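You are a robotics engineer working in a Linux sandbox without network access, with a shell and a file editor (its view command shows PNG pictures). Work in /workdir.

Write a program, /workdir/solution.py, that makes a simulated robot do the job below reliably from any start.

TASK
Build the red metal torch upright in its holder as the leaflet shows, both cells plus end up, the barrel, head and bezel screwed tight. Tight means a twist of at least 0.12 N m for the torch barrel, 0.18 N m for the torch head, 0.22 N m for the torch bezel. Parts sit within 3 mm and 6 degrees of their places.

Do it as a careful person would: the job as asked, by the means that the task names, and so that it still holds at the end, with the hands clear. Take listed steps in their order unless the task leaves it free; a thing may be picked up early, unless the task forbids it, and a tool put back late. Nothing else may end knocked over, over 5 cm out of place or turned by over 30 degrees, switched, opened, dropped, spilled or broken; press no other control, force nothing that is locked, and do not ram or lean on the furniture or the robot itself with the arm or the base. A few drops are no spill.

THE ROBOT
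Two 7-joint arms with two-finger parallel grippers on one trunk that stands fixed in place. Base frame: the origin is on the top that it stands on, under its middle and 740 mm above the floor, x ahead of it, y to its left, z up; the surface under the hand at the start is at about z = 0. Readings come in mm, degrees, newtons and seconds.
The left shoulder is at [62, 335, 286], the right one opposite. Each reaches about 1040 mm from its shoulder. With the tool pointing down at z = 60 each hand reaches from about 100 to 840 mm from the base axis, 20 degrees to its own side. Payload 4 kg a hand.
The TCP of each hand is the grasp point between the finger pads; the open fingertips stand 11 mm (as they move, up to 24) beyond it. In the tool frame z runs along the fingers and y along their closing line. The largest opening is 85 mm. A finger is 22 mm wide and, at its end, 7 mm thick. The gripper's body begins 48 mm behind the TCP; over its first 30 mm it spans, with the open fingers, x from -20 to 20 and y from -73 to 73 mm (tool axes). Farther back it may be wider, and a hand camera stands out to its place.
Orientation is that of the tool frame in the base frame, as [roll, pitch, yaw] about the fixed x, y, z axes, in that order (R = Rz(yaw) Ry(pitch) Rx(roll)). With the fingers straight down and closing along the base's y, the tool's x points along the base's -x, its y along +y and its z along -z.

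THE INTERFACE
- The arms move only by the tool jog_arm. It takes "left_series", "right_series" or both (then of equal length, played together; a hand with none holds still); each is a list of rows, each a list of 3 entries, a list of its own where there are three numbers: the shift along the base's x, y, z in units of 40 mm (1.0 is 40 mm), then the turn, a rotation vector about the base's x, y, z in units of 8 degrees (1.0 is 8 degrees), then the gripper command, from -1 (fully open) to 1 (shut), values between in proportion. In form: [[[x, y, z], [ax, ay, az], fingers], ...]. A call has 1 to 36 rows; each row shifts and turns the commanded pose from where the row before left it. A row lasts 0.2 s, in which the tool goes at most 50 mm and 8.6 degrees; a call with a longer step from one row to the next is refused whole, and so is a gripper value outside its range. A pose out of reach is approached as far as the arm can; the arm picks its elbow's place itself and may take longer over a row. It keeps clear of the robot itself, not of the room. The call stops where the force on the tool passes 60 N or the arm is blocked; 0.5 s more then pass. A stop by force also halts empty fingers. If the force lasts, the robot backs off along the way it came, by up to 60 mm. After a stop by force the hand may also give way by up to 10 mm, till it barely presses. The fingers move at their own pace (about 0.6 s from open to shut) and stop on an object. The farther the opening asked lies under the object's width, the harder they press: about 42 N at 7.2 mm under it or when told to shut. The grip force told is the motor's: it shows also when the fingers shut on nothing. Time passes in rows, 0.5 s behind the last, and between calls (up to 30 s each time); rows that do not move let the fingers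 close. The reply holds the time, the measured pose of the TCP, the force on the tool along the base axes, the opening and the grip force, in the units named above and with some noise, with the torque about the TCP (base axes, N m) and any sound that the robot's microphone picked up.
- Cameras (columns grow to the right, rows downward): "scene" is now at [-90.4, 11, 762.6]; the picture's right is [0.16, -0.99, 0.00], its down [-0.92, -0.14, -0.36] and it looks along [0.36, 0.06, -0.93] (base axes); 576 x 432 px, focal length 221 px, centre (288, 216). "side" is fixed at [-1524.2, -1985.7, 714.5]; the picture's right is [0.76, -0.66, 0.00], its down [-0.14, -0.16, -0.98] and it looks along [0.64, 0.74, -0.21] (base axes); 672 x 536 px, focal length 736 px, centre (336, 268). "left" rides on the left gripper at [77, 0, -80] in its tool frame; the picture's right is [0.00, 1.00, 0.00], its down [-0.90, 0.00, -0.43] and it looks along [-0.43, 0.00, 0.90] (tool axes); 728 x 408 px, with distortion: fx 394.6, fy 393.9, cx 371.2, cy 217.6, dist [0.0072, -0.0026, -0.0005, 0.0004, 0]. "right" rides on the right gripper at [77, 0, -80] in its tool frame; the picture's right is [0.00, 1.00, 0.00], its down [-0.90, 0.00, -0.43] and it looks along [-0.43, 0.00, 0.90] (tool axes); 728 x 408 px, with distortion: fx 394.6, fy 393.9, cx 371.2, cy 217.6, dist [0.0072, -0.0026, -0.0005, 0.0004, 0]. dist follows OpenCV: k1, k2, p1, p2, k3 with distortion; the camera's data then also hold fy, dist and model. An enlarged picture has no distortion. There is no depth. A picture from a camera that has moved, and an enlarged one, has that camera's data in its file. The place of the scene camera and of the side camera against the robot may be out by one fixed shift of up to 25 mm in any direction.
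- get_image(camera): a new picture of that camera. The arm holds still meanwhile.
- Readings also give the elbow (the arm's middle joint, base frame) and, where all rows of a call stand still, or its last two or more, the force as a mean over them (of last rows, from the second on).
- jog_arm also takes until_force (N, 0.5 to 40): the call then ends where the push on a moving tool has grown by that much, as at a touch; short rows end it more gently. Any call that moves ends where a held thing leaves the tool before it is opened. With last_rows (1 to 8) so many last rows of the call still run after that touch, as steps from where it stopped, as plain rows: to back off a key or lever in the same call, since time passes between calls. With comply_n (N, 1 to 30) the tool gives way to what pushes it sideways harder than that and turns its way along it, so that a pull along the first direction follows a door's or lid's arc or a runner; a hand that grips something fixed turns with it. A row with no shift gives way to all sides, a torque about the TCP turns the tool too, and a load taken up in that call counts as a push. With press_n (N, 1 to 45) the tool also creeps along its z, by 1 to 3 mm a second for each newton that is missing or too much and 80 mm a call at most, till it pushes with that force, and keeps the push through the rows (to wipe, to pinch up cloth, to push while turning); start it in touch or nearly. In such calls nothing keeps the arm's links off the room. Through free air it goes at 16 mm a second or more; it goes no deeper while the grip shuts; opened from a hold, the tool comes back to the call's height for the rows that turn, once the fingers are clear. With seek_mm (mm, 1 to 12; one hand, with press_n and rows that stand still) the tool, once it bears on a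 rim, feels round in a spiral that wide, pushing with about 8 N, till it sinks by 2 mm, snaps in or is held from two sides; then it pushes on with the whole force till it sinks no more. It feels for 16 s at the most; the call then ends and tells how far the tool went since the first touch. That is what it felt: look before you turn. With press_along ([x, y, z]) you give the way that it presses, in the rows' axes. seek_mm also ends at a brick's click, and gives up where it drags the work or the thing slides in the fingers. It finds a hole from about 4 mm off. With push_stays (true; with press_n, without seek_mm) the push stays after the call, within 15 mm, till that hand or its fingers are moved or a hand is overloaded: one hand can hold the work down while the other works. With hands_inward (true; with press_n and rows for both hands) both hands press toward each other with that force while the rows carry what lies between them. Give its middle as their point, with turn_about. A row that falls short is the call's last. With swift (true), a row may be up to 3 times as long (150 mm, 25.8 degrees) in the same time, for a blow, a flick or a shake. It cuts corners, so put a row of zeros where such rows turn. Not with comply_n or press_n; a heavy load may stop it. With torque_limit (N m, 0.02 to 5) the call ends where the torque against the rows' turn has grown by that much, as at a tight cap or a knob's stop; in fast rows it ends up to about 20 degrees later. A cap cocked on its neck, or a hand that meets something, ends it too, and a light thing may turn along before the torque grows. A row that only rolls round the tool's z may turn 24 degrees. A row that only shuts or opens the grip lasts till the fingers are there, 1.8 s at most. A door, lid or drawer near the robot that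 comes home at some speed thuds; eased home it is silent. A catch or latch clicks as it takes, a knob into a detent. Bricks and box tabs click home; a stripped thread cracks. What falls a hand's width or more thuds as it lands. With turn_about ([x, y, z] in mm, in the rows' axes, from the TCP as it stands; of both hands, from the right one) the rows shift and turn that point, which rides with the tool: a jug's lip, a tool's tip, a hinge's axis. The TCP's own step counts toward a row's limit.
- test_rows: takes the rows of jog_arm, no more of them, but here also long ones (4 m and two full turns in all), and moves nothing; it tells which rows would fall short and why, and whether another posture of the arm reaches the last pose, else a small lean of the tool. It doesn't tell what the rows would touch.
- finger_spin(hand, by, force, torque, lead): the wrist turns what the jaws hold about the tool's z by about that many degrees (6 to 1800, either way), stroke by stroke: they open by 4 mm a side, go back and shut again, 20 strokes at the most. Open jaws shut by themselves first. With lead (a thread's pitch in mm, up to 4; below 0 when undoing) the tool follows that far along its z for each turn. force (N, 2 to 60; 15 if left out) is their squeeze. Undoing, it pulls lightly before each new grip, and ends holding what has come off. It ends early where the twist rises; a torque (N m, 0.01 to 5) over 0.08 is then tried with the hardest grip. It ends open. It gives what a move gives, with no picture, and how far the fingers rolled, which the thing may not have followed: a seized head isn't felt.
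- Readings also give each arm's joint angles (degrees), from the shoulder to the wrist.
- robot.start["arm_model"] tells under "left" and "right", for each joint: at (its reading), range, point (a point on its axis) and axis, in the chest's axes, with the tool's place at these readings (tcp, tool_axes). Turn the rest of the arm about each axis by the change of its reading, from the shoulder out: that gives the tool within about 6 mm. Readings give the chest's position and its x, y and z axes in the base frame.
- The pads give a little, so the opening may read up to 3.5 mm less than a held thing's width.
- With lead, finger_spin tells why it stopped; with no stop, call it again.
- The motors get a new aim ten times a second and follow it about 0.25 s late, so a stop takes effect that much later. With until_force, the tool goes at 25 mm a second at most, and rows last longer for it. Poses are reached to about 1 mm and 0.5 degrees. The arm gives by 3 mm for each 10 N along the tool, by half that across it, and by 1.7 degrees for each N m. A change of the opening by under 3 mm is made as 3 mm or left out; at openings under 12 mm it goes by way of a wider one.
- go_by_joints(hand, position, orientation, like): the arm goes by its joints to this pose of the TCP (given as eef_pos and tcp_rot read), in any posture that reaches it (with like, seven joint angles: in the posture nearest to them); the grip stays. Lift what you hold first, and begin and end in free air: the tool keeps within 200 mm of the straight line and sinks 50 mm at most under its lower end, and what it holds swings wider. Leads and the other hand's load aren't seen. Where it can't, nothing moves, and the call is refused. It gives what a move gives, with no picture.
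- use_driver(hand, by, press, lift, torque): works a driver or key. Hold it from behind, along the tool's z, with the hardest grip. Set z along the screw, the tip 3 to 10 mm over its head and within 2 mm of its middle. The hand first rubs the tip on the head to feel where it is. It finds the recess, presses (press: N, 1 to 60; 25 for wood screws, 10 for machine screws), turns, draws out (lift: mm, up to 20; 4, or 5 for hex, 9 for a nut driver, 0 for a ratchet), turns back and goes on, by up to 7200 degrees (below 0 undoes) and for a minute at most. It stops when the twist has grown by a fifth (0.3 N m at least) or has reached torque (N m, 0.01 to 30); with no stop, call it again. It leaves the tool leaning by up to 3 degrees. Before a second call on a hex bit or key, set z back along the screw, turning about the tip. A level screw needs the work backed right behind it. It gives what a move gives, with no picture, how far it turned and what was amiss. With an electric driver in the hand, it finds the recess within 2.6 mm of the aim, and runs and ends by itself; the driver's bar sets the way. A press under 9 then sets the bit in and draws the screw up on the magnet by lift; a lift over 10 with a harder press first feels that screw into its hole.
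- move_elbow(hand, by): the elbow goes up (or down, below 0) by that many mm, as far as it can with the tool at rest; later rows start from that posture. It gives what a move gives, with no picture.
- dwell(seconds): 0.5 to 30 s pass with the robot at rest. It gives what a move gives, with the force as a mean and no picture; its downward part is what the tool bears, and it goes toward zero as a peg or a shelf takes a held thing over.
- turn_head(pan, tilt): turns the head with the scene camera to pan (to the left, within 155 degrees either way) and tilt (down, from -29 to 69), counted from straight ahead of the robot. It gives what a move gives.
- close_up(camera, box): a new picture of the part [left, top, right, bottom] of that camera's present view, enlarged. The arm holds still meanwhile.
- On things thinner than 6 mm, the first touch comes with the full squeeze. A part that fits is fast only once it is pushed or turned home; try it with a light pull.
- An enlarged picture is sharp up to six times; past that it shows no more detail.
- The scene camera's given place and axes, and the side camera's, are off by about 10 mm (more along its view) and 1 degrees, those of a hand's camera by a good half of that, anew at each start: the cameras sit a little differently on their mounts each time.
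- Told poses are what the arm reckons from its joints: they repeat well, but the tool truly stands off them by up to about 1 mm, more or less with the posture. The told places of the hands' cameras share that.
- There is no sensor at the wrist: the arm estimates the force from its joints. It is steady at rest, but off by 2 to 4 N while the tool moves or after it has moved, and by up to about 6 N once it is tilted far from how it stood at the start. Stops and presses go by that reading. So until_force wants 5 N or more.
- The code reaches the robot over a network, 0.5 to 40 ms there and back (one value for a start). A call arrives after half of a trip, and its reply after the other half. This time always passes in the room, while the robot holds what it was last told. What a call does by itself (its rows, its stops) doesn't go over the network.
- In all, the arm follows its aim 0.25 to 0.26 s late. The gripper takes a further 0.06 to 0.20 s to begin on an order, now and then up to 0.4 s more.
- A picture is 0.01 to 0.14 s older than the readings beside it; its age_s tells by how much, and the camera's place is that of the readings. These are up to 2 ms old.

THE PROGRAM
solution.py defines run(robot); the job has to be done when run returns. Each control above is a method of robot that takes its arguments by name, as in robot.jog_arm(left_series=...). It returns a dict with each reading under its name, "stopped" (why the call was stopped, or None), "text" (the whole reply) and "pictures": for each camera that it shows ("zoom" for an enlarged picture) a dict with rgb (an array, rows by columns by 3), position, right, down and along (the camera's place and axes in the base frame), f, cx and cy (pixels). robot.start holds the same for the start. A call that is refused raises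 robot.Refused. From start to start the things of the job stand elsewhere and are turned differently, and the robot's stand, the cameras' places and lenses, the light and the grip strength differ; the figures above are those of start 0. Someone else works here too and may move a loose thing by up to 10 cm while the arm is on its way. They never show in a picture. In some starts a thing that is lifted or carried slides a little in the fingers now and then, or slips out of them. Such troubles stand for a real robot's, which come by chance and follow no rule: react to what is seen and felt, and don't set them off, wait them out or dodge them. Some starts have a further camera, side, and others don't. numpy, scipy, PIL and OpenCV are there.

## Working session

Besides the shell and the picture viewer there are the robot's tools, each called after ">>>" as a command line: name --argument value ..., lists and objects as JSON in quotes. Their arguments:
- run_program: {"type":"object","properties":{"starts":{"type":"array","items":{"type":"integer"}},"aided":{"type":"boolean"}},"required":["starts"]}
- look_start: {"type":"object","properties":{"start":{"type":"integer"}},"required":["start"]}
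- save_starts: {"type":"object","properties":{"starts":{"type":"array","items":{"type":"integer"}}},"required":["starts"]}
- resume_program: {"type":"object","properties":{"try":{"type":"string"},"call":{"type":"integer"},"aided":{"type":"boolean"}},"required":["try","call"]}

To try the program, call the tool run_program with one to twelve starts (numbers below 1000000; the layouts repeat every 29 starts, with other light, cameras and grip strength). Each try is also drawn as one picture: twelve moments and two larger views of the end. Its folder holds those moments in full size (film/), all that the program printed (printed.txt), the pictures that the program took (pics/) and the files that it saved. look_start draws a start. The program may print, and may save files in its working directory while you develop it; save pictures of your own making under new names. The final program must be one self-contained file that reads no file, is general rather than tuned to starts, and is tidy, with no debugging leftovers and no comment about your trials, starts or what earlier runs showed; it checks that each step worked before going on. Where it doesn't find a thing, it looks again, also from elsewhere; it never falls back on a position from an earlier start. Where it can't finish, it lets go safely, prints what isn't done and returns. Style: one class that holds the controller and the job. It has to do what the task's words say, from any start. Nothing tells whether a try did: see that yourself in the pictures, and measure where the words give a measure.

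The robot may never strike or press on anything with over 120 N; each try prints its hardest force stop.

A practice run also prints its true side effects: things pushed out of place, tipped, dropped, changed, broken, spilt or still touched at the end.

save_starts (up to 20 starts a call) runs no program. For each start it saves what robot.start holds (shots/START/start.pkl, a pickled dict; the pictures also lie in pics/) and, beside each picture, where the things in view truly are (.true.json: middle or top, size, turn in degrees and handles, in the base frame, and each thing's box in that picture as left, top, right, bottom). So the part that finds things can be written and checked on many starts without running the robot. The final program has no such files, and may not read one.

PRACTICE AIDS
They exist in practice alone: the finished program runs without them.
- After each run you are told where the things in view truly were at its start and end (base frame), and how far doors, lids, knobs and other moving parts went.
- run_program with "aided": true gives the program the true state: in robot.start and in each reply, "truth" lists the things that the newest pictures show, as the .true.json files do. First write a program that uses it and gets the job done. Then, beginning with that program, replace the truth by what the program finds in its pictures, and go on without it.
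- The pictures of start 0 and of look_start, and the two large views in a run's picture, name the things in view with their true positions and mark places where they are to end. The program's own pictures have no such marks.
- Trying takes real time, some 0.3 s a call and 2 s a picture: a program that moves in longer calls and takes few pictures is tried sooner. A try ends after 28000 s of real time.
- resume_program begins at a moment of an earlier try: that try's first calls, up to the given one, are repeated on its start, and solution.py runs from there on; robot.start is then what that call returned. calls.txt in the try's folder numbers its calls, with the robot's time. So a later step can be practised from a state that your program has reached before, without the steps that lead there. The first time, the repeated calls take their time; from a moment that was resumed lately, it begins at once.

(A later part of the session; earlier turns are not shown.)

```bash
cd /workdir/dev; cat p3a_find.py p3b_grip.py
```

```text
# ---------------------------------------------------------------- finding the parts by their colours

PITCH = 1.5
PLANE = 12.0
# For each material: its tints against the mat's, and how widely they spread.
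COLOURS = {
    "m": ((0.02, 0.01, -0.15), (0.06, 0.04, 0.30)),  # mat
    "b": ((0.23, 0.24, -0.20), (0.09, 0.05, 0.25)),  # blue
    "n": ((0.00, 0.18, -0.45), (0.25, 0.08, 0.35)),  # navy
    "c": ((0.49, 0.10, 0.35), (0.05, 0.04, 0.28)),  # cream
    "k": ((0.20, 0.09, -1.40), (0.20, 0.09, 0.45)),  # black
    "w": ((0.46, 0.16, 0.35), (0.05, 0.04, 0.25)),  # white
    "g": ((0.58, -0.30, 0.20), (0.12, 0.28, 0.30)),  # gold
    "r": ((1.60, 0.16, -1.05), (0.40, 0.08, 0.38)),  # red
    "l": ((0.32, 0.13, 0.10), (0.04, 0.03, 0.10)),  # clear
    "o": ((0.40, -0.45, -0.35), (0.25, 0.35, 0.40)),  # gold that mirrors the mat
    "x": ((0.44, 0.15, 0.05), (0.07, 0.04, 0.40)),  # silver
}


def evidence(rgb, tint):
    """For each material, how much likelier it makes these colours than mat or clutter do (a logarithm)."""
    t, odds = tints(rgb) - tint, {}
    for material, (mean, spread) in COLOURS.items():
        off = ((t - np.float32(mean)) / np.float32(spread)) ** 2
        odds[material] = np.minimum(np.exp(-0.5 * off.sum(-1)) * 0.15 / np.prod(spread), 8)
    # Red metal may mirror or lie in deep shade; gold and the lens may shine.
    odds["r"] = np.maximum(odds["r"], 5 * ((t[..., 0] > 0.62) & (np.abs(t[..., 1] - 0.13) < 0.19)))
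    odds["g"] = np.maximum(odds["g"], 8 * (rgb[..., :2].min(-1) > 240))
    odds["l"] = np.maximum(odds["l"], odds["x"] / 4)
    return np.log((0.3 + np.array([odds[material] for material in MATERIALS])) / (1 + odds["m"] / 2))


def likeness(picture, thing, tint, others=()):
    """The evidence that the picture's colours give for the thing at its pose: the mean, and one that favours small patches."""
    ball = np.random.default_rng(0).uniform(-1, 1, (1500, 3)) * [RADIUS[thing.name], RADIUS[thing.name], HEIGHT[thing.name] / 2]
    points = on_axis(thing, 0.5) + ball @ thing.R.T
    pixels, materials = project(picture, points), pierce(thing, picture.at[None], unit(points - picture.at))
    seen = (materials > 0) & in_frame(picture, pixels) & ~screened(picture.at, points, picture.screens)
    for other in others:
        seen &= pierce(other, points, unit(picture.at - points)) == 0
    if seen.sum() < 30:
        return 0.0, 0.0
    materials = materials[seen]
    odds = evidence(sample(picture.rgb, pixels[None, seen])[0], tint)[materials, np.arange(len(materials))]
    return odds.mean(), np.average(odds, weights=np.bincount(materials)[materials] ** -0.6)


def resting(name, lie, spin, middle=(0, 0, 0)):
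    """A part on the bench with its axis turned from upright by lie, toward the heading spin."""
    thing = thing_at(name, np.zeros(3), turns(UP, spin) @ turns([0, 1, 0], lie))
    return changed(thing, at=np.r_[(middle - on_axis(thing, 0.5))[:2], -lowest(thing)])


def lies(name):
    """How far from upright the part's axis may come to rest."""
    return 0, {"reflector": 56, "head": 81}.get(name, 90), 180


def end_for_end(thing):
    if on_end(thing):
        return changed(thing, at=on_axis(thing, 1), R=thing.R @ turns([0, 1, 0], 180))
    return spun(thing, 180)


def spins(name, lie):
    sides = PIECES[name][0].sides
    return range(0, 360 if lie % 180 else 180 if name == "holder" else 360 // sides if sides else 1, 15)


@functools.lru_cache(maxsize=None)
def stencil(name, lie, spin, slant, height):
    """A resting part and a rim of mat round it, seen from above its x axis and cast on the level PLANE.

    Gives a sample of places (in steps of PITCH), their materials, and the area that each stands for."""
    thing = resting(name, lie, spin)
    eye = height * np.array([np.tan(np.radians(slant)), 0, 1])
    middle = eye + (on_axis(thing, 0.5) - eye) * (height - PLANE) / (height - on_axis(thing, 0.5)[2])
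    pitch = PITCH * (2 if span(name) > 40 else 1)
    steps = np.arange(-1, 1, pitch / (1.5 * span(name) + 8)) * (1.5 * span(name) + 8)
    places = np.c_[tuple(grid(steps, steps, [0]))] + middle
    met = pierce(thing, eye[None], unit(places - eye), 0.9)
    away = pitch * ndimage.distance_transform_edt(met.reshape(len(steps), -1) == 0).ravel()
    chosen = np.random.default_rng(0).permutation(np.flatnonzero((away == 0) | (np.abs(away - 5.2) < 3)))
    return places[chosen[:600], :2] / PITCH, met[chosen[:600]].astype(int), pitch ** 2 * max(len(chosen) / 600, 1)


def spot_things(picture, kinds):
    """The resting parts of these kinds (name, lie) that the picture shows.

    Each has a 'fit', the mean evidence on it, lessened where its colours go on beyond it."""
    tint, reach = mat_tint(picture.rgb), picture.at[2]
    if tint is None:
        return []
    steps = np.arange(-reach - 120, reach + 120, PITCH)
    plane = np.stack(np.meshgrid(picture.at[0] + steps, picture.at[1] + steps, [PLANE], indexing="ij"), -1)[:, :, 0]
    pixels = project(picture, plane)
    shown = in_frame(picture, pixels, 2)
    coarse = shown[::3, ::3].copy()
    coarse[coarse] = ~screened(picture.at, plane[::3, ::3][coarse], picture.screens + [0, 0, 0, 2])
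    shown &= np.kron(coarse, np.ones((3, 3), bool))[:len(steps), :len(steps)]
    rgb = sample(cv2.GaussianBlur(picture.rgb, (0, 0), 0.3 * picture.focal[0] / reach + 0.1), pixels)[shown]
    odds, mat = np.zeros((len(MATERIALS),) + shown.shape, np.float32), np.zeros(shown.shape, np.float32)
    odds[:, shown], mat[shown] = evidence(rgb, tint), is_mat(tints(rgb) - tint)
    away = plane[..., :2] - picture.at[:2]
    seeds = (cv2.blur(shown - mat, (35, 35)) > 0.12) & (cv2.blur(mat, (75, 75)) > 0.08) & shown
    seeds = 2 * np.argwhere((seeds & (np.linalg.norm(away, axis=2) < reach))[::2, ::2])
    tiles = (seeds // int(reach / 8 / PITCH)) @ [1000, 1]
    height, found = int(1.3 ** round(np.log(reach) / np.log(1.3))), []
    for tile in np.unique(tiles):
        cells = seeds[tiles == tile] @ [len(steps), 1]
        x, y = -away.reshape(-1, 2)[cells].mean(0)
        azimuth, slant = np.degrees(np.arctan2(y, x)), np.degrees(np.arctan2(np.hypot(x, y), reach))
        turn = turns(UP, azimuth)[:2, :2].T
        for name, lie in kinds:
            tried = []
            for spin in spins(name, lie):
                places, materials, area = stencil(name, lie, spin, 5 * round(slant / 5), height)
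                offsets = np.round(places @ turn).astype(int) @ [len(steps), 1]
                weights, index = np.where(materials, 1, 0.4), offsets + materials * shown.size
                few = cells[np.argsort(-odds.take(cells[:, None] + index[:50], mode="clip") @ weights[:50])[:10]]
                scores = odds.take(few[:, None] + index, mode="clip") @ weights * area
                tried.append((scores.max(), spin, few[scores.argmax()], offsets, materials))
            score, spin, cell, offsets, materials = max(tried, key=lambda entry: entry[0])
            body, rim, materials = cell + offsets[materials > 0], cell + offsets[materials == 0], materials[materials > 0]
            seen = shown.take(body, mode="clip").mean()
            fit = odds.take(body + materials * shown.size, mode="clip").mean() / max(seen, 0.8)
            if fit > 0.4 and seen > 0.6 and mat.take(rim, mode="clip").mean() > 0.25:
                thing = resting(name, lie, spin + azimuth, plane.reshape(-1, 3)[cell])
                found.append((score, changed(thing, fit=fit), body, rim, np.bincount(materials) / len(body)))
    claimed, kept = np.zeros(shown.shape, bool), []
    for _, thing, body, rim, shares in sorted(found, key=lambda entry: -entry[0]):
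        if claimed.take(body, mode="clip").mean() < 0.4:
            own = np.zeros(shown.shape, np.uint8)
            own.put(body, 1, mode="clip")
            claimed |= (cv2.morphologyEx(own, cv2.MORPH_CLOSE, disc(4)) > 0) & (odds[np.flatnonzero(shares)].max(0) > 0)
            alike = odds[np.flatnonzero(shares > 0.25)].max(0) > 0.3
            kept.append((thing, rim[(alike | ~shown).take(rim, mode="clip")], len(rim)))
    return [changed(thing, fit=thing.fit * (1 - (1 - 0.6 * claimed.take(beyond, mode="clip")).sum() / count) ** 2)
            for thing, beyond, count in kept]


def shows(picture, thing):
    """Whether the thing's place is in the picture, unscreened and seen steeply enough to be spotted."""
    middle = on_axis(thing, 0.5)
    return bool(in_frame(picture, project(picture, middle), 20) and unit(picture.at - middle)[2] > 0.73
                and not screened(picture.at, middle[None], picture.screens + [0, 0, 0, 3])[0])


def apart(a, b):
    return np.linalg.norm((on_axis(a, 0.5) - on_axis(b, 0.5))[:2])


def gather(pictures, kinds):
    """The parts that the pictures agree on, surest first; 'fit' is the mean over the pictures that show their place."""
    groups = []
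    for thing in sorted((t for picture in pictures for t in spot_things(picture, kinds)), key=lambda t: -t.fit):
        group = next((g for g in groups if g[0].name == thing.name and apart(g[0], thing) < 22
                      and g[0].R[:, 2] @ thing.R[:, 2] > 0.9), None)
        groups.append([thing]) if group is None else group.append(thing)
    things = []
    for group in groups:
        fits, chances = [t.fit for t in group], sum(shows(picture, group[0]) for picture in pictures)
        shift = np.average([on_axis(t, 0.5) for t in group], 0, fits) - on_axis(group[0], 0.5)
        things.append(changed(group[0], at=group[0].at + shift, fit=sum(fits) / (max(chances, len(fits)) + 0.5)))
    return sorted(things, key=lambda t: -t.fit)


AS_LAID_OUT = [(name, 0) for name in PIECES] + [("barrel", 90)]


# ---------------------------------------------------------------- the bench

CELL = 4.0
TALLEST = 280.0
BENCH = np.stack(np.meshgrid(np.arange(-360, 720, CELL), np.arange(-1000, 1000, CELL), [0.0], indexing="ij"), -1)[:, :, 0]
LEVELS = np.arange(0, TALLEST, 2 * CELL)
LEAFLET = Record(half=210.0, deep=193.0, slope=np.radians(54))


def bench_view(picture):
    """For each cell of the bench: whether the picture shows it, whether as bare mat and whether as paper."""
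    pixels, tint = project(picture, BENCH), mat_tint(picture.rgb)
    shown = in_frame(picture, pixels, 3) & (tint is not None)
    shown[shown] = ~screened(picture.at, BENCH[shown], picture.screens + [0, 0, 0, 3])
    t = sample(tints(picture.rgb) - (0 if tint is None else tint), pixels)
    return shown, shown & is_mat(t), shown & (np.abs(t[..., :2] - (0.47, 0.12)).max(-1) < 0.1) & (t[..., 2] > -0.1)


def find_leaflets(bare, paper):
    """The leaflets' lower edges, from the share of pictures that show each cell as mat and as paper.

    Each is given as its middle and axes: toward its back, along the edge, up."""
    side, found = np.float32(paper - bare), []
    offsets = np.stack(np.meshgrid(*[np.arange(-62, 63) * CELL] * 2, [0.0], indexing="ij"), -1)[:, :, 0]
    best, heading = np.full(side.shape, -1.0), np.zeros(side.shape)
    for yaw in range(360):
        back, along, _ = np.moveaxis(offsets @ turns(UP, yaw), -1, 0)
        within = np.abs(along) < LEAFLET.half
        edge = np.clip(back / CELL, -1, 1) * (np.abs(back) < 14) * within
        ends = np.where(within, 1, -1) * (np.abs(np.abs(along) - LEAFLET.half) < 24) * (np.abs(back - 10) < 10)
        kernel = 0.7 * edge / np.abs(edge).sum() + 0.3 * ends / np.abs(ends).sum()
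        score = cv2.filter2D(side, -1, np.float32(kernel), borderType=cv2.BORDER_CONSTANT)
        heading[score > best], best = yaw, np.maximum(best, score)
    while best.max() > 0.55:
        cell = np.unravel_index(best.argmax(), best.shape)
        found.append(Record(at=BENCH[cell], R=turns(UP, heading[cell]), fit=best.max()))
        best[np.linalg.norm(BENCH - BENCH[cell], axis=-1) < 1.8 * LEAFLET.half] = 0
    return found


def leaflet_distance(points, leaflet):
    """Signed distance to the wedge under a leaflet, or a little less."""
    back, along, up = np.moveaxis((points - leaflet.at) @ leaflet.R, -1, 0)
    face = up * np.cos(LEAFLET.slope) - back * np.sin(LEAFLET.slope)
    sides = np.stack([face, np.abs(along) - LEAFLET.half, back - LEAFLET.deep])
    return np.maximum(np.hypot(*np.maximum(sides[:2], 0)) + np.minimum(sides.max(0), 0), sides[2])


# ---------------------------------------------------------------- the steps, and how the parts are gripped

PLATE = 8.0
LEAD = 1.5
THREAD = 1080.0
FIRM = 0.7
TRIES = 16
# For each part in the leaflet's order: the height of its foot where it is let go and where it then rests, the part
# that it is aimed by, and the least twist (N m) that makes it tight. Of the two cells, the upper one is listed.
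STEPS = [Record(name=name, let_go=let_go, rest=rest, guide=guide, twist=twist) for name, let_go, rest, guide, twist in (
    ("cap", 8, 8, "holder", 0), ("barrel", 34.5, 34.5, "cap", 0.12), ("cell", 108, 89, "barrel", 0),
    ("led", 141, 140, "barrel", 0), ("head", 140, 139.5, "led", 0.18), ("reflector", 159.5, 157.5, "head", 0),
    ("lens", 177, 175, "reflector", 0), ("bezel", 173, 172.5, "lens", 0.22))]
GRIP_HEIGHT = {"cap": 15.5, "barrel": 86, "cell": 39, "led": 4.5, "head": 21, "reflector": 18, "lens": 3.5, "bezel": 4}
TURN_HEIGHT = {"barrel": 98, "head": 30.5, "bezel": 13}
SLANTS = (-50, -35, -20, 0, 15, 28, 40)
TILT_COST = {tilt: 1.5 * abs(tilt) + 20 * (tilt < 0) for tilt in (0, 12, 24, -12, 36, -24, 48, -36, 60, -48)}
# The room that the hands leave to the mast and to the arms' bases: as a rule, and for a part that is close by them.
BERTHS = (10, 2)


def grip_opening(name):
    """What the fingers are told to shut to: delicate parts get a light grip."""
    return WIDTH[name] - 5 if name in ("reflector", "lens") else 0


def convincing(seen):
    """Whether the edges and colours that were measured are those of the part. A standing barrel mirrors the mat."""
    if seen.name == "barrel" and upright(seen):
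        return seen.fit > 0.48
    return seen.likeness > -0.2 and seen.fit + 0.15 * min(seen.likeness, 1) > 0.6


def sits_at(seen, seat):
    return apart(seen, seat) < 4 and -6 < seen.at[2] - seat.at[2] < 2.5 and lean_of(seen) < (3 if seen.name == "led" else 5)


def grip_at(height, pad, tilt, cost=0, lean=0, roll=0, widths=(0, 0)):
    """A grip with the tool's point 'pad' on the part's axis at this height, and the tool tilted from that axis.

    On a lying part the tool may lean to a side, and be rolled to close along the axis. What the fingers
    then hold measures between the widths."""
    return Record(height=height, pad=np.array(pad, float), tilt=tilt, cost=cost, lean=lean, roll=roll, widths=widths)


def standing_grips(thing):
    name, width = thing.name, WIDTH[thing.name]
    for tilt, cost in TILT_COST.items():
        sine = np.sin(np.radians(tilt))
        x = -np.clip(25 * sine, -6, 6) * (1 if upright(thing) else 1.5)
        rise = (11 - abs(x)) * abs(sine)
        height = GRIP_HEIGHT[name] + rise if upright(thing) else min(HEIGHT[name] - 0.5, 40) - rise
        yield grip_at(height, (x, 0, tip_length(width - 2)), tilt if upright(thing) else tilt % 360 - 180, cost,
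                      widths=(width, width))


def lying_grips(thing):
    name, widths = thing.name, (WIDTH[thing.name], 2 * RADIUS[thing.name])
    tip, length = tip_length(widths[0] - 2), HEIGHT[name]
    for side, share in zip(*grid((1, -1), (0.6, 0.75, 0.4) + (0.9, 0.1) * (name == "barrel"))):
        cost = 10 * (side < 0) + 200 * abs(share - 0.6)
        for slant, floor in zip(*grid(SLANTS, (3, 8))):
            sine, cosine = np.abs([np.sin(np.radians(slant)), np.cos(np.radians(slant))])
            depth = max(4, (on_axis(thing, share)[2] - lowest(thing) - floor - 11 * sine) / cosine)
            yield grip_at(share * length, (0, 0, tip - depth), side * (lean_of(thing) + slant),
                          cost + abs(slant + 35) / 2 + 6 * floor, widths=widths)
        for lean in (-18, 18):
            yield grip_at(share * length, (0, 0, tip - 4), side * lean_of(thing), cost + 150, lean, widths=widths)
    if name in ("cap", "cell", "head", "bezel"):
        for lean, roll in zip(*grid((0, -20, 20, -40, 40), (90, -90))):
            yield grip_at(length / 2, (0, 0, tip_length(length - 2) - 4), 90, 200 + abs(lean), lean, roll, (length, length))


def grips_on(thing):
    """The grips to carry the part by, best first."""
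    return sorted((standing_grips if on_end(thing) else lying_grips)(thing), key=lambda grip: grip.cost)


def turning_grips(name):
    """Grips for screwing, best first, with the part's widest band in the middle of the pads."""
    pad = (0, 0, tip_length(WIDTH[name] - 2) - 12)
    return [grip_at(TURN_HEIGHT[name], pad, tilt, cost) for tilt, cost in TILT_COST.items() if cost < 80]


def azimuths(thing, grip):
    """The sides of the part from which it can be gripped."""
    if not on_end(thing):
        return np.array([180.0 * (grip.tilt < 0) + grip.lean])
    return np.arange(30.0, 390, 60 if thing.name == "cap" else 15)


def tool_poses(thing, grip, sides):
    R = thing.R @ tool_frame(sides, grip.tilt) @ turns(UP, grip.roll)
    return thing.at + grip.height * thing.R[:, 2] - R @ grip.pad, R


def into_frame(p, R, thing):
    return changed(thing, at=R.T @ (thing.at - p), R=R.T @ thing.R)


def out_of_frame(p, R, thing):
    return changed(thing, at=p + R @ thing.at, R=R @ thing.R)


def filling(thing):
    """Balls (x, y, z, radius) along the thing's axis."""
    radius, height = RADIUS[thing.name], HEIGHT[thing.name]
    end = min(0.7 * radius / height, 0.5)
    return np.array([[*on_axis(thing, share), radius] for share in np.linspace(end, 1 - end, int(height / radius) + 1)])


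def level_heading(R):
    """The level direction toward the camera's side of a tool that closes level."""
    return unit(np.cross(UP, R[..., 1]))
```

```bash
cd /workdir/dev; cat p1_kin.py; cat lib.py x_dev.py x_run.py
```

```text
UP = np.array([0.0, 0.0, 1.0])
HANDS = ("left", "right")
OTHER = {"left": "right", "right": "left"}


class Setback(Exception):
    """A step did not work; it may be tried again."""


# A fit or a search that breaks down on a poor picture counts as a setback too.
FAULTS = (Setback, ValueError, IndexError, cv2.error)


# ---------------------------------------------------------------- geometry

def unit(v):
    return v / (np.linalg.norm(v, axis=-1, keepdims=True) + 1e-12)


def turns(axis, degrees):
    """Rotation matrices about one unit axis, for an angle or an array of them."""
    a = np.radians(degrees)[..., None, None]
    x, y, z = axis
    k = np.array([[0, -z, y], [z, 0, -x], [-y, x, 0]])
    return np.eye(3) + np.sin(a) * k + (1 - np.cos(a)) * (k @ k)


def tool_frame(yaw, tilt):
    """Fingers down and closing level, the camera's side toward yaw, the tips swung that way by tilt."""
    return turns(UP, yaw) @ np.diag([1.0, -1.0, -1.0]) @ turns([0, 1, 0], tilt)


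def grid(*axes):
    """Every combination of the given values, as one flat array for each."""
    return [a.ravel() for a in np.meshgrid(*[np.asarray(a, float) for a in axes], indexing="ij")]


def cylinder(foot, top, radius):
    foot, top = np.array(foot, float), np.array(top, float)
    return np.r_[(foot + top) / 2, unit(top - foot), np.linalg.norm(top - foot) / 2, radius]


def cylinder_distance(points, cylinders):
    """Signed distance from each point to the nearest of the cylinders."""
    best = np.full(points.shape[:-1], 1e4, np.float32)
    for c in np.float32(cylinders):
        d = points - c[:3]
        along = d @ c[3:6]
        across = np.sqrt(np.maximum(np.einsum("...i,...i", d, d) - along ** 2, 0)) - c[7]
        along = np.abs(along) - c[6]
        outside = np.hypot(np.maximum(along, 0), np.maximum(across, 0))
        best = np.minimum(best, outside + np.minimum(np.maximum(along, across), 0))
    return best


# ---------------------------------------------------------------- the arms

def arm_from(model, chest):
    """The arm's joints with all readings at zero, in the base frame."""
    R, t = np.eye(3), np.zeros(3)
    points, axes = [], []
    for point, axis, at in zip(model["point"], model["axis"], model["at"]):
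        point, axis = np.array(point), unit(np.array(axis))
        points.append(R @ point + t + chest)
        axes.append(np.round(R @ axis))
        back = turns(axis, -at)
        t, R = R @ (point - back @ point) + t, R @ back
    points, tcp = np.array(points), R @ np.array(model["tcp"]) + t + chest
    low, high = np.array(model["range"], float).T
    return Record(points=points, axes=np.array(axes), tcp=tcp, low=low, high=high,
                  tool=np.round(R @ np.array(model["tool_axes"]).T), shoulder=np.r_[points[0, :2], points[1, 2]],
                  upper=points[3, 2] - points[1, 2], fore=points[5, 2] - points[3, 2], hand=tcp[2] - points[5, 2])


def forward(arm, q):
    """TCP, tool axes, joint points and joint axes for each row of joint angles."""
    q = np.atleast_2d(q)
    R, t = np.tile(np.eye(3), (len(q), 1, 1)), np.zeros((len(q), 3))
    points, axes = [], []
    for k in range(7):
        points.append(R @ arm.points[k] + t)
        axes.append(R @ arm.axes[k])
        R = R @ turns(arm.axes[k], q[:, k])
        t = points[-1] - R @ arm.points[k]
    return R @ arm.tcp + t, R @ arm.tool, np.stack(points, 1), np.stack(axes, 1)


def follow(arm, q, p, R, steps=3):
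    """The least joint motion from q to the poses, as a jog makes it; NaN where they are out of reach."""
    lost = np.isnan(q[:, 0])
    q = np.nan_to_num(q)
    for step in range(steps + 1):
        at, frame, points, axes = forward(arm, q)
        off = np.hstack([(p - at) / 300, Rotation.from_matrix(R @ frame.transpose(0, 2, 1)).as_rotvec()])
        if step < steps:
            J = np.concatenate([np.cross(axes, at[:, None] - points) / 300, axes], 2)
            gain = np.linalg.solve(J.transpose(0, 2, 1) @ J + 1e-5 * np.eye(6), off[..., None])
            q = q + np.clip(np.degrees((J @ gain)[..., 0]), -25, 25)
    q[lost | (np.linalg.norm(off, axis=1) > 0.002) | (joint_room(arm, q) < 0)] = np.nan
    return q


def joint_room(arm, q):
    """Degrees left to the nearest joint limit, beyond a reserve."""
    return (np.minimum(q - arm.low, arm.high - q) - [8, 8, 8, 3, 8, 3, 6]).min(-1)


def ball_joint(R, small):
    """Angles about z, y and z that make R, with the one at index small within a quarter turn."""
    a = np.degrees(np.stack([np.arctan2(R[:, 1, 2], R[:, 0, 2]), np.arccos(np.clip(R[:, 2, 2], -1, 1)),
                             np.arctan2(R[:, 2, 1], -R[:, 2, 0])], 1))
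    return np.where(np.abs(a[:, [small]]) > 90, a * [1, -1, 1] + [180, 0, 180], a)


def inverse(arm, p, R, swivel):
    """Joint angles for the poses with the elbow up, swung sideways by swivel; NaN where out of reach."""
    d = p - arm.hand * R[:, :, 2] - arm.shoulder
    n, d = np.clip(np.linalg.norm(d, axis=1), 200, arm.upper + arm.fore - 1), unit(d)
    up = unit(UP - d * d[:, 2:])
    side, s = np.cross(up, d), np.radians(swivel)[:, None]
    up, side = np.cos(s) * up + np.sin(s) * side, np.cos(s) * side - np.sin(s) * up
    lift = np.arccos((arm.upper ** 2 + n ** 2 - arm.fore ** 2) / (2 * arm.upper * n))[:, None]
    bend = 180 - np.degrees(np.arccos((arm.upper ** 2 + arm.fore ** 2 - n ** 2) / (2 * arm.upper * arm.fore)))
    z = np.cos(lift) * d + np.sin(lift) * up
    upper = np.stack([np.cross(side, z), side, z], 2)
    wrist = (upper @ turns([0, 1, 0], bend)).transpose(0, 2, 1) @ R @ arm.tool.T
    q = np.hstack([ball_joint(upper, 2), bend[:, None], ball_joint(wrist, 0)])
    return follow(arm, (q * arm.axes.sum(1) + 180) % 360 - 180, p, R, 4)


def tip_length(width):
    """How far the fingertips stand beyond the TCP at this opening."""
    return np.sqrt(57.15 ** 2 - (width / 2 - 5) ** 2) - 32.2


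def finger_balls(width):
    """Balls (x, y, z, radius) in the tool frame that fill the two finger pads."""
    tip, y = tip_length(width), width / 2
    return np.array([(x, side * (y + r), tip - back, r) for side in (-1, 1)
                     for back, r, xs in ((3.7, 3.7, (-7.5, 0, 7.5)), (11, 4, (-7.5, 0, 7.5)),
                                         (20, 6, (-6, 6)), (31, 7, (-6, 6))) for x in xs])


def body_balls(width):
    """Balls that fill the gripper's linkage and body, its camera and the wrist."""
    tip, y = tip_length(width), width / 2
    balls = [(79, 0, -93, 25), (-41, 0, -88, 23), (-41, 0, -110, 23), (0, 0, -105, 42), (0, 0, -140, 42),
             (0, 0, -175, 42), (0, 0, -215, 43), (0, 0, -260, 52)]
    for side in (-1, 1):
        balls += [(55, side * 20, -148, 31), (0, side * 18, -69, 23), (0, side * 52, -68, 22),
                  (0, side * (y + 54) / 2, (tip - 112) / 2, 22)]
        balls += [(x, side * (y + 19), tip - 45, 14) for x in (-6, 6)]
    return np.array(balls, float)


def link_balls(points):
    """Centres (for each posture) and radii of balls that fill the upper arm and the forearm."""
    shoulder, elbow, wrist = points[:, [1]], points[:, [3]], points[:, [5]]
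    upper, fore = np.linspace(0, 1, 8)[:, None], np.linspace(0, 1, 7)[1:, None]
    centres = np.concatenate([shoulder + upper * (elbow - shoulder), elbow + fore * (wrist - elbow)], 1)
    return centres, np.array([64, 58, 50, 50, 50, 50, 58, 64, 56, 48, 44, 44, 46, 56.0])


PARKED = np.array([0, -8, 0, 32, 0, 95, 0.0])
MAST = [cylinder((0, 0, 0), (0, 0, 85), 54), cylinder((-10, 0, 100), (-165, 0, 740), 18),
        cylinder((-165, 0, 700), (-165, 0, 950), 110)]
MAST += [cylinder((x, 0, 82), (x, 0, 120), 39) for x in (-88, -45, 0, 42)]
import glob, pickle, sys, time
open('/tmp/all.py','w').write(''.join(open(f).read() for f in sorted(glob.glob('/workdir/dev/p[0-9]*.py'))))
exec(compile(open('/tmp/all.py').read(),'/tmp/all.py','exec'))
sys.path.insert(0,'/workdir/dev'); import geo, os
if os.path.exists('/tmp/a.png'): os.remove('/tmp/a.png')
def log(*a): pass
def keep(*a): pass
np.set_printoptions(precision=2, suppress=True, linewidth=170)
def corrected(told,c): return Record(**{**vars(told),'told':told,'at':told.at+told.axes@c[:3],'axes':told.axes@Rotation.from_rotvec(c[3:],degrees=True).as_matrix()})
def recorrect(p,c):
    q=Record(**vars(p)); k=corrected(p.told,np.array(c,float)); q.at=k.at;q.axes=k.axes; return q
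def back(p,uv,z):
    d=np.c_[(uv-p.centre)/p.focal,np.ones(len(uv))]@p.axes.T
    return p.at+d*((z-p.at[2])/d[:,2:])
def hcat(ims,f,cols=None):
    cols=cols or len(ims); H=max(i.shape[0] for i in ims);W=max(i.shape[1] for i in ims)
    ims=[np.pad(i,((0,H-i.shape[0]+2),(0,W-i.shape[1]+2),(0,0))) for i in ims]
    while len(ims)%cols: ims.append(ims[0]*0)
    cv2.imwrite(f,np.vstack([np.hstack(ims[k:k+cols]) for k in range(0,len(ims),cols)])[:,:,::-1])
def plane(p,O,U,V,ur,vr,s,g=5,gamma=.6):
    O,U,V=map(lambda a:np.array(a,float),(O,U,V))
    u,v=np.meshgrid(np.arange(ur[0],ur[1],s),np.arange(vr[1],vr[0],-s))
    im=sample(p.rgb,project(p,O+u[...,None]*U+v[...,None]*V))
    im=(255*(im/255.)**gamma).astype(np.uint8); ov=im.copy()
    for a in np.arange(np.ceil(ur[0]/g)*g,ur[1],g): x=int(round((a-ur[0])/s)); cv2.line(ov,(x,0),(x,im.shape[0]),(255,0,255),1)
    for a in np.arange(np.ceil(vr[0]/g)*g,vr[1],g): y=int(round((vr[1]-a)/s)); cv2.line(ov,(0,y),(im.shape[1],y),(255,0,255),1)
    im=cv2.addWeighted(im,.7,ov,.3,0)
    for a in np.arange(np.ceil(ur[0]/g/2)*g*2,ur[1],g*2): cv2.putText(im,'%d'%a,(int((a-ur[0])/s)-8,10),0,.35,(255,255,0))
    for a in np.arange(np.ceil(vr[0]/g/2)*g*2,vr[1],g*2): cv2.putText(im,'%d'%a,(0,int((vr[1]-a)/s)+3),0,.35,(255,255,0))
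    return im
SHORT={'barrel peg':'peg','led holder':'led','round cell':'cell','round lens':'lens','tail cap':'cap','torch barrel':'barrel','torch bezel':'bezel','torch head':'head','wide reflector':'reflector','holder':'holder'}
def from_truth(t,name=None):
    n=SHORT[name or t['name']]; c=np.array(t['centre'],float); R=turns(UP,t.get('yaw',0)+(30 if n=='cap' else 0))
    R2=R@turns([0,1,0],t.get('tilt',0))
    if t.get('tilt',0)>45: return Record(name=n,at=c-HEIGHT[n]/2*R2[:,2],R=R2)
    return Record(name=n,at=c*[1,1,0]+(UP*8 if n=='barrel' else 0),R=R)
def overlay(p,things,crop=True,size=400,others=()):
    im=(255*(p.rgb/255.)**.7).astype(np.uint8); U=[]
    for t in things:
        P,_=edges(t,p,others); uv=project(p,P@t.R.T+t.at); U.append(uv)
    if crop:
        uv=np.vstack(U); c=(uv.max(0)+uv.min(0))/2; s=size/((uv.max(0)-uv.min(0)).max()*1.25)
        im=cv2.warpAffine(im,np.c_[s*np.eye(2),size/2-s*c],(size,size),flags=cv2.INTER_CUBIC); U=[s*(u-c)+size/2 for u in U]
    for uv in U:
        for u,v in uv: cv2.circle(im,(int(u*16),int(v*16)),14,(255,0,255),-1,cv2.LINE_AA,4)
    if things and hasattr(things[0],'fit'): cv2.putText(im,'%s %.2f'%(things[0].name,things[0].fit),(3,14),0,.5,(255,255,0))
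    return im
DATA={9:'008_start9',14:'007_start14',8:'007_start8',2:'007_start2',**{s:'010_start%d'%s for s in (0,3,11,15,17,21,23,27)}}
def views(s):
    v=pickle.load(open(f'/workdir/runs/{DATA[s]}/views.pkl','rb')); return v if isinstance(v,list) else v[0]
def true_things(s):
    T=[from_truth(t) for t in geo.truth(s) if t['name'] in SHORT]
    sh={8:400,17:600,27:300,15:50,12:400,26:400}
    return T
HOLDER={9:(175,-20),14:(175,-320),8:(175,380),2:(175,-20),0:(175,-20),3:(175,-20),11:(175,-20),15:(175,30),17:(175,580),21:(125,20),23:(175,-320),27:(175,280)}
def true_things(s):
    return [from_truth(t) for t in geo.truth(s) if t['name'] in SHORT]+[thing_at('holder',(*HOLDER[s],0))]
def show(p,found):
    im=p.rgb.copy()
    for t in found:
        P,_=edges(t,p); uv=project(p,P@t.R.T+t.at)
        for u in uv[::3]: cv2.circle(im,tuple(int(a) for a in u),0,(255,0,255),-1)
        u=project(p,on_axis(t,1)); cv2.putText(im,'%s %.1f %d'%(t.name,t.fit,t.score/100),(int(u[0])+10,int(u[1])-16),0,.4,(255,255,0))
    return im
def job(s):
    j=TorchJob(Record(start=geo.start(s))); j.stood=np.vstack([j.robot_balls(h) for h in HANDS]+[[*MAST[2][:3],70]]); j.views=views(s); return j
def plan_view(j,T=()):
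    H=((j.bulk<=-CELL)*(np.arange(j.bulk.shape[2])+1)).max(2)*8
    im=cv2.applyColorMap(np.uint8(H*.9),cv2.COLORMAP_JET)[:,:,::-1].copy(); im[H==0]=(30,90,60)
    for l in j.leaflets: im[leaflet_distance(BENCH+UP,l)<0]=200
    im[cylinder_distance(BENCH+UP*5,j.fixed)<0]=0
    im[cylinder_distance(BENCH+UP*6,j.solids())<0]=(255,255,0)
    px=lambda p:(int((p[1]+1000)/4),int((p[0]+360)/4))
    cv2.rectangle(im,px(j.room[0]),px(j.room[1]),(255,0,255)); return im[::-1,::-1].copy()
import zlib, base64
def rd(*a): return ''
def load_cp(f):
    g={}; exec(open(f).read(),g); d,extra,calls=pickle.loads(zlib.decompress(base64.b64decode(g['CHECKPOINT'])))
    j=TorchJob.__new__(TorchJob); vars(j).update(d); j.robot=None; j.views=[]; j.berth=10; vars(j).setdefault('phantoms',[])
    j.bulk=np.float32(ndimage.distance_transform_edt(~j.bulk,(CELL,CELL,2*CELL)))-CELL
    return j
def kept(run,ks=None,size=300,cols=5,name=None):
    ims=[]
    for f in sorted(glob.glob(glob.glob('/workdir/runs/%s*'%run)[0]+'/k*.pkl')):
        k=int(f[-7:-4]); p,T,c,tag=pickle.load(open(f,'rb'))
        if (ks is None or c in ks) and (name is None or T[0].name==name):
            im=overlay(p,T,size=size,others=tag); cv2.putText(im,'k%d call %d'%(k,c),(3,30),0,.5,(255,255,0)); ims.append(im)
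    hcat(ims,'/tmp/a.png',min(cols,len(ims)))
def kload(run,call):
    for f in sorted(glob.glob(glob.glob('/workdir/runs/%s*'%run)[0]+'/k*.pkl')):
        p,T,c,tag=pickle.load(open(f,'rb'))
        if c==call: return p,T[0],tag
_idx={}
def kget(run,call):
    d=glob.glob('/workdir/runs/%s*'%run)[0]; fs=sorted(glob.glob(d+'/k*.pkl'),key=lambda f:int(f.split('/k')[-1][:-4]))
    lo,hi=0,len(fs)-1
    while lo<hi:
        mid=(lo+hi)//2
        if pickle.load(open(fs[mid],'rb'))[2]<call: lo=mid+1
        else: hi=mid
    p,T,c,tag=pickle.load(open(fs[lo],'rb')); return p,T[0],tag
def kshow(items,size=300,cols=4):
    ims=[]
    for run,call in items:
        p,t,tag=kget(run,call); im=overlay(p,[t],size=size,others=tag); cv2.putText(im,'%s@%d'%(run[-2:],call),(3,30),0,.5,(255,255,0)); ims.append(im)
    hcat(ims,'/tmp/a.png',cols)


# ---- dev hooks
import pickle as _pk, time as _tm, traceback as _tb, zlib as _zl, base64 as _b64
np.set_printoptions(precision=2, suppress=True, linewidth=170)
_LOG = open('log.txt', 'w'); _J = Record(job=None, calls=0, kept=0)
def log(*a):
    _LOG.write('[%d %.0f] ' % (_J.calls, _J.job.state['clock'] if _J.job else 0) + ' '.join(('%.2f' % x if isinstance(x, float) else str(x)) for x in a) + '\n'); _LOG.flush()
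_print = print
def print(*a):
    names = [n for n in GRIP_HEIGHT if ' %s ' % n in str(a[0]) + ' ']
    log('PRINT', *a, truth_of(_J.job, names[0]) if names else '')
def dump(name, obj):
    _pk.dump(obj, open(name + '.pkl', 'wb'))
def keep(picture, things, tag=()):
    _J.kept += 1
    dump('k%03d' % _J.kept, (picture, things, _J.calls, tag))
_call = TorchJob.call
def _counted(self, control, **a):
    _J.job = self; _J.calls += 1
    r = _call(self, control, **a); _J.reply = r
    if 'truth' in r: _J.truth = r['truth']
    odd = [l for l in r['text'].split('\n') if ('sound' in l or 'heard' in l or ('stopped' in l and 'as much as was asked' not in l))]
    if odd: log('!!', control, odd)
    return r
TorchJob.call = _counted
def checkpoint(j, label, **extra):
    d = {k: v for k, v in vars(j).items() if k not in ('robot', 'views', 'last')}
    if j.bulk is None: return
    d['bulk'] = j.bulk <= -CELL; d['state'] = {k: v for k, v in j.state.items() if k != 'pictures'}
    d['lens'] = {h: changed(l, rgb=0 * l.rgb) for h, l in j.lens.items()}
    open('cp_%s.txt' % label, 'w').write('CHECKPOINT = %r\n' % _b64.b64encode(_zl.compress(_pk.dumps((d, extra, _J.calls)))))
    log('checkpoint', label)
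def restore(robot):
    d, extra, _J.calls = _pk.loads(_zl.decompress(_b64.b64decode(CHECKPOINT)))
    j = TorchJob.__new__(TorchJob); vars(j).update(d); j.robot = robot; j.views = []; _J.job = j; j.berth = 10; vars(j).setdefault('phantoms', [])
    j.bulk = np.float32(ndimage.distance_transform_edt(~j.bulk, (CELL, CELL, 2 * CELL))) - CELL
    return j, Record(**extra)
SHORT={'barrel peg':'peg','led holder':'led','round cell':'cell','round lens':'lens','tail cap':'cap','torch barrel':'barrel','torch bezel':'bezel','torch head':'head','wide reflector':'reflector','holder':'holder'}
def from_truth(t):
    n=SHORT[t['name']]; c=np.array(t['centre'],float); R=turns(UP,t.get('yaw',0)+(30 if n=='cap' else 0))
    if t.get('tilt',0)>45:
        R=R@turns([0,1,0],t['tilt']); return Record(name=n,at=c-HEIGHT[n]/2*R[:,2],R=R)
    return Record(name=n,at=c*[1,1,0]+UP*t['foot_top_z'][0],R=R)
def rd(j, h):
    s = j.state
    return 'p %s F %s T %s w %.1f g %.1f' % (np.array(s[h + '_eef_pos']), np.array(s[h + '_wrist_force']), np.array(s[h + '_ft_torque']), s[h + '_grip_width'], s[h + '_grasp_force'])
def note(r):
    return r['stopped'], [l for l in r['text'].split('\n') if not l.startswith(('left_', 'right_', 'chest', 'head', 'clock'))]
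def truth_of(j, name):
    if 'truth' not in j.robot.start: return ''
    j.call('get_image', camera='scene')
    return [(t['centre'][:2], t['foot_top_z'][0], t['yaw'], t['tilt']) for t in _J.truth if SHORT.get(t['name']) == name]
def stack_truth(j):
    if 'truth' not in j.robot.start or j.stack[-1].turned < 940: return ''
    j.call('get_image', camera='scene')
    return [(SHORT[t['name']], t['foot_top_z'][0], t['yaw'], t['tilt']) for t in _J.truth if SHORT.get(t['name']) in ('cap', 'barrel', 'head', 'bezel') and t['foot_top_z'][0] > 5]

def thread_truth(j, part):
    if 'truth' not in j.robot.start or 0 < part.turned < 1030: return ''
    j.call('get_image', camera='scene')
    T = {SHORT[t['name']]: t['yaw'] for t in _J.truth if SHORT.get(t['name']) in ('cap', 'barrel', 'head', 'bezel') and t['foot_top_z'][0] > 5}
    first = vars(_J).setdefault('first', {}); out = []
    for a, b in (('barrel', 'cap'), ('head', 'barrel'), ('bezel', 'head')):
        if a in T and b in T:
            if a == part.name and not part.turned: first[a] = T[a] - T[b]
            if a in first: out.append('%+d' % ((first[a] - T[a] + T[b] + 180) % 360 - 180))
    return '/'.join(out)
def run(robot):
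    try:
        if 'CHECKPOINT' in globals():
            j = restore(robot)[0]
        else:
            j = TorchJob(robot)
        j.work(); j.withdraw()
        _print("Not done: " + ", ".join(j.to_do()) if j.to_do() else "The torch is built."); log('END', j.to_do())
    except Exception:
        log(_tb.format_exc())
```

```bash
cd /workdir/runs; ls | tail -30; grep -l "refused" */log.txt | tail -40; grep -h "refused" 0[23]*/log.txt | sed 's/^[^P]*PRINT//' | cut -c1-260 | sort | uniq -c | sort -rn | head -20
```

```text
029_start73
029_start75
029_start79
029_start81
029_start84
029_start85
029_start95
030_start100
030_start103
030_start87
030_start89
030_start96
030_start97
031_start89
032_start105
032_start106
032_start107
032_start109
032_start111
032_start112
032_start113
032_start115
032_start119
032_start123
032_start124
032_start128
033_start1
033_start4
033_start5
033_start6
021_start41/log.txt
021_start44/log.txt
021_start56/log.txt
024_start34/log.txt
024_start36/log.txt
024_start41/log.txt
028_start36/log.txt
029_start66/log.txt
029_start70/log.txt
029_start73/log.txt
029_start84/log.txt
029_start95/log.txt
030_start87/log.txt
030_start89/log.txt
030_start97/log.txt
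032_start111/log.txt
032_start124/log.txt
033_start4/log.txt
033_start5/log.txt
033_start6/log.txt
    180  go_by_joints was refused: it found no way there; nothing moved 
```

```bash
cd /workdir/runs; grep -c "refused" 0[23]*/log.txt | grep -v ":0"; ls 033_start4 | grep -v "^k\|^cp"; grep -n "go_by_joints" 033_start4/calls.txt | tail -5 | cut -c1-400; grep -n -i "refus" 033_start4/calls.txt | head -5 | cut -c1-400; ls /tmp/*.py
```

```text
021_start41/log.txt:1
021_start44/log.txt:2
021_start56/log.txt:1
024_start34/log.txt:1
024_start36/log.txt:1
024_start41/log.txt:1
028_start36/log.txt:1
029_start66/log.txt:1
029_start70/log.txt:2
029_start73/log.txt:2
029_start84/log.txt:2
029_start95/log.txt:3
030_start87/log.txt:1
030_start89/log.txt:6
030_start97/log.txt:1
032_start111/log.txt:1
032_start124/log.txt:2
033_start4/log.txt:146
033_start5/log.txt:2
033_start6/log.txt:3
calls.txt
film
film.png
log.txt
pics
printed.txt
solution.py
447:447 1037.0 s go_by_joints
448:448 1039.9 s go_by_joints
455:455 1047.6 s go_by_joints
456:456 1049.7 s go_by_joints
457:457 1052.1 s go_by_joints
/tmp/all.py
/tmp/b.py
/tmp/c.py
/tmp/cal.py
/tmp/collect.py
/tmp/d.py
/tmp/d2.py
/tmp/e.py
/tmp/e1.py
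/tmp/e2.py
/tmp/e3.py
/tmp/e4.py
/tmp/e5.py
/tmp/ev.py
/tmp/final.py
/tmp/fit.py
/tmp/h.py
/tmp/h2.py
/tmp/l.py
/tmp/lib_old.py
/tmp/p.py
/tmp/r.py
/tmp/r2.py
/tmp/scan.py
/tmp/side.py
/tmp/t1.py
/tmp/t2.py
/tmp/t3.py
/tmp/t4.py
/tmp/t5.py
/tmp/t6.py
/tmp/t6o.py
/tmp/t7.py
/tmp/t8.py
/tmp/t9.py
/tmp/trio.py
/tmp/trio_old.py
/tmp/v.py
```

```bash
cd /workdir/runs; grep -n "refused\|checkpoint" 033_start4/log.txt | cut -c1-120 | awk 'NR<=40 || NR>170' | head -90; cat /workdir/dev/x_trial.py
```

```text
47:[186 440] PRINT go_by_joints was refused: it found no way there; nothing moved 
48:[187 440] PRINT go_by_joints was refused: it found no way there; nothing moved 
67:[243 569] PRINT go_by_joints was refused: it found no way there; nothing moved 
68:[244 569] PRINT go_by_joints was refused: it found no way there; nothing moved 
69:[245 569] PRINT go_by_joints was refused: it found no way there; nothing moved 
70:[246 569] PRINT go_by_joints was refused: it found no way there; nothing moved 
81:[283 653] PRINT go_by_joints was refused: it found no way there; nothing moved 
82:[284 653] PRINT go_by_joints was refused: it found no way there; nothing moved 
117:[386 880] PRINT go_by_joints was refused: it found no way there; nothing moved 
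118:[387 880] PRINT go_by_joints was refused: it found no way there; nothing moved 
119:[388 880] PRINT go_by_joints was refused: it found no way there; nothing moved 
120:[389 880] PRINT go_by_joints was refused: it found no way there; nothing moved 
134:[429 976] checkpoint 429
136:[430 976] PRINT go_by_joints was refused: it found no way there; nothing moved 
137:[431 976] PRINT go_by_joints was refused: it found no way there; nothing moved 
138:[432 976] PRINT go_by_joints was refused: it found no way there; nothing moved 
139:[433 976] PRINT go_by_joints was refused: it found no way there; nothing moved 
149:[467 1040] PRINT go_by_joints was refused: it found no way there; nothing moved 
150:[468 1040] PRINT go_by_joints was refused: it found no way there; nothing moved 
151:[469 1040] PRINT go_by_joints was refused: it found no way there; nothing moved 
152:[470 1040] PRINT go_by_joints was refused: it found no way there; nothing moved 
153:[471 1040] PRINT go_by_joints was refused: it found no way there; nothing moved 
155:[472 1040] PRINT go_by_joints was refused: it found no way there; nothing moved 
156:[473 1040] PRINT go_by_joints was refused: it found no way there; nothing moved 
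157:[474 1040] PRINT go_by_joints was refused: it found no way there; nothing moved 
158:[475 1040] PRINT go_by_joints was refused: it found no way there; nothing moved 
159:[476 1040] PRINT go_by_joints was refused: it found no way there; nothing moved 
161:[477 1040] PRINT go_by_joints was refused: it found no way there; nothing moved 
162:[478 1040] PRINT go_by_joints was refused: it found no way there; nothing moved 
163:[479 1040] PRINT go_by_joints was refused: it found no way there; nothing moved 
164:[480 1040] PRINT go_by_joints was refused: it found no way there; nothing moved 
165:[481 1040] PRINT go_by_joints was refused: it found no way there; nothing moved 
167:[482 1040] PRINT go_by_joints was refused: it found no way there; nothing moved 
168:[483 1040] PRINT go_by_joints was refused: it found no way there; nothing moved 
169:[484 1040] PRINT go_by_joints was refused: it found no way there; nothing moved 
170:[485 1040] PRINT go_by_joints was refused: it found no way there; nothing moved 
171:[486 1040] PRINT go_by_joints was refused: it found no way there; nothing moved 
174:[488 1040] PRINT go_by_joints was refused: it found no way there; nothing moved 
175:[489 1040] PRINT go_by_joints was refused: it found no way there; nothing moved 
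176:[490 1040] PRINT go_by_joints was refused: it found no way there; nothing moved 

_STARTS = {1: [434.1, 152.2, 311.1], 4: [463.3, 422.6, 309.0], 5: [375.3, -26.5, 270.7], 6: [285.3, 360.5, 344.0]}
_SCENES = {1: [('down', 'reflector'), ('down', 'lens'), ('down', 'led')], 4: [('down', 'bezel'), ('down', 'head'), ('down', 'cap')],
           5: [('base', 'cell'), ('mast', 'lens'), ('lean', 'barrel'), ('end', 'cell'), ('lean', 'cell')], 6: [('end', 'head'), ('end', 'cap'), ('end', 'bezel'), ('down', 'reflector')]}
_grips_on = grips_on; _ONLY = [None]
def grips_on(thing):
    G = _grips_on(thing)
    if _ONLY[0] is thing: G = [g for g in G if (g.roll if _ONLY[1] == 'end' else g.lean and not g.roll)]
    return G
def _carry(j, thing, plan):
    log('plan', thing.name, plan.hand, vars(plan.grip), 'to', lean_of(plan.goal), plan.goal.at, 'berth', j.berth)
    j.take(thing, plan); j.put_on_bench(plan.hand, plan.goal, plan.puts); log('now', truth_of(j, thing.name))
def _tries(j, n, f):
    for _ in range(n):
        try:
            j.free_hands(); j.berth = 10
            if f(): return True
        except Setback as s: print(s)
def _scene(j, kind, name):
    step = next(s for s in STEPS if s.name == name); seat = j.seat(step, step.let_go)
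    def spill():
        thing = j.find(step)
        if kind in ('base', 'mast'):
            j.berth = 2
            c, r = ((60, 330), 48) if kind == 'base' else ((0, 0), 54)
            for gap in (6, 10, 14, 20):
                goals = [resting(name, 0, 0, np.r_[c, 0] + (r + gap + RADIUS[name]) * turns(UP, a)[:, 0]) for a in (-110, -90, -60, 60, 90)]
                plan = j.plan_carry(thing, [g for g in goals if cylinder_distance(g.at + 5 * UP, j.solids()) > 30])
                if plan: log('gap', gap); _carry(j, thing, plan); j.things[0].studied = False; return True
            return True
        if lean_of(thing) > (150 if kind == 'down' else 45): return True
        for lie in (180, 160, 140, 120, 105, 90) if kind == 'down' else (90,):
            plan = j.plan_carry(thing, [resting(name, lie, spin, place) for place in j.free_places(thing, 55)[:2] for spin in range(0, 360, 60)]) if lie - lean_of(thing) < 112 else None
            if plan: _carry(j, thing, plan); j.things[0].studied = False; return False
        log('no spill plan'); return True
    log('SCENE', kind, name); _tries(j, 5, spill); log('SPILT', truth_of(j, name))
    moves = [0]
    def recover():
        thing = j.find(step)
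        if upright(thing) and moves[0]: return True
        if kind in ('end', 'lean') and not moves[0]: _ONLY[:] = thing, kind
        for j.berth in BERTHS:
            plan = j.plan_halfway(thing, seat, j.stack)
            if plan: break
        if not plan: log('no plan'); return True
        _carry(j, thing, plan); moves[0] += 1; j.things[0].studied = False
    log('RESULT', kind, name, _tries(j, 7, recover), truth_of(j, name))
def run(robot):
    try:
        j = TorchJob(robot); j.begin(); j.find_holder()
        for kind, name in _SCENES[min(_STARTS, key=lambda s: np.linalg.norm(np.array(_STARTS[s]) - robot.start['left_eef_pos']))]:
            _scene(j, kind, name); checkpoint(j, '%d' % _J.calls)
        j.withdraw()
    except Exception:
        log(_tb.format_exc())
```

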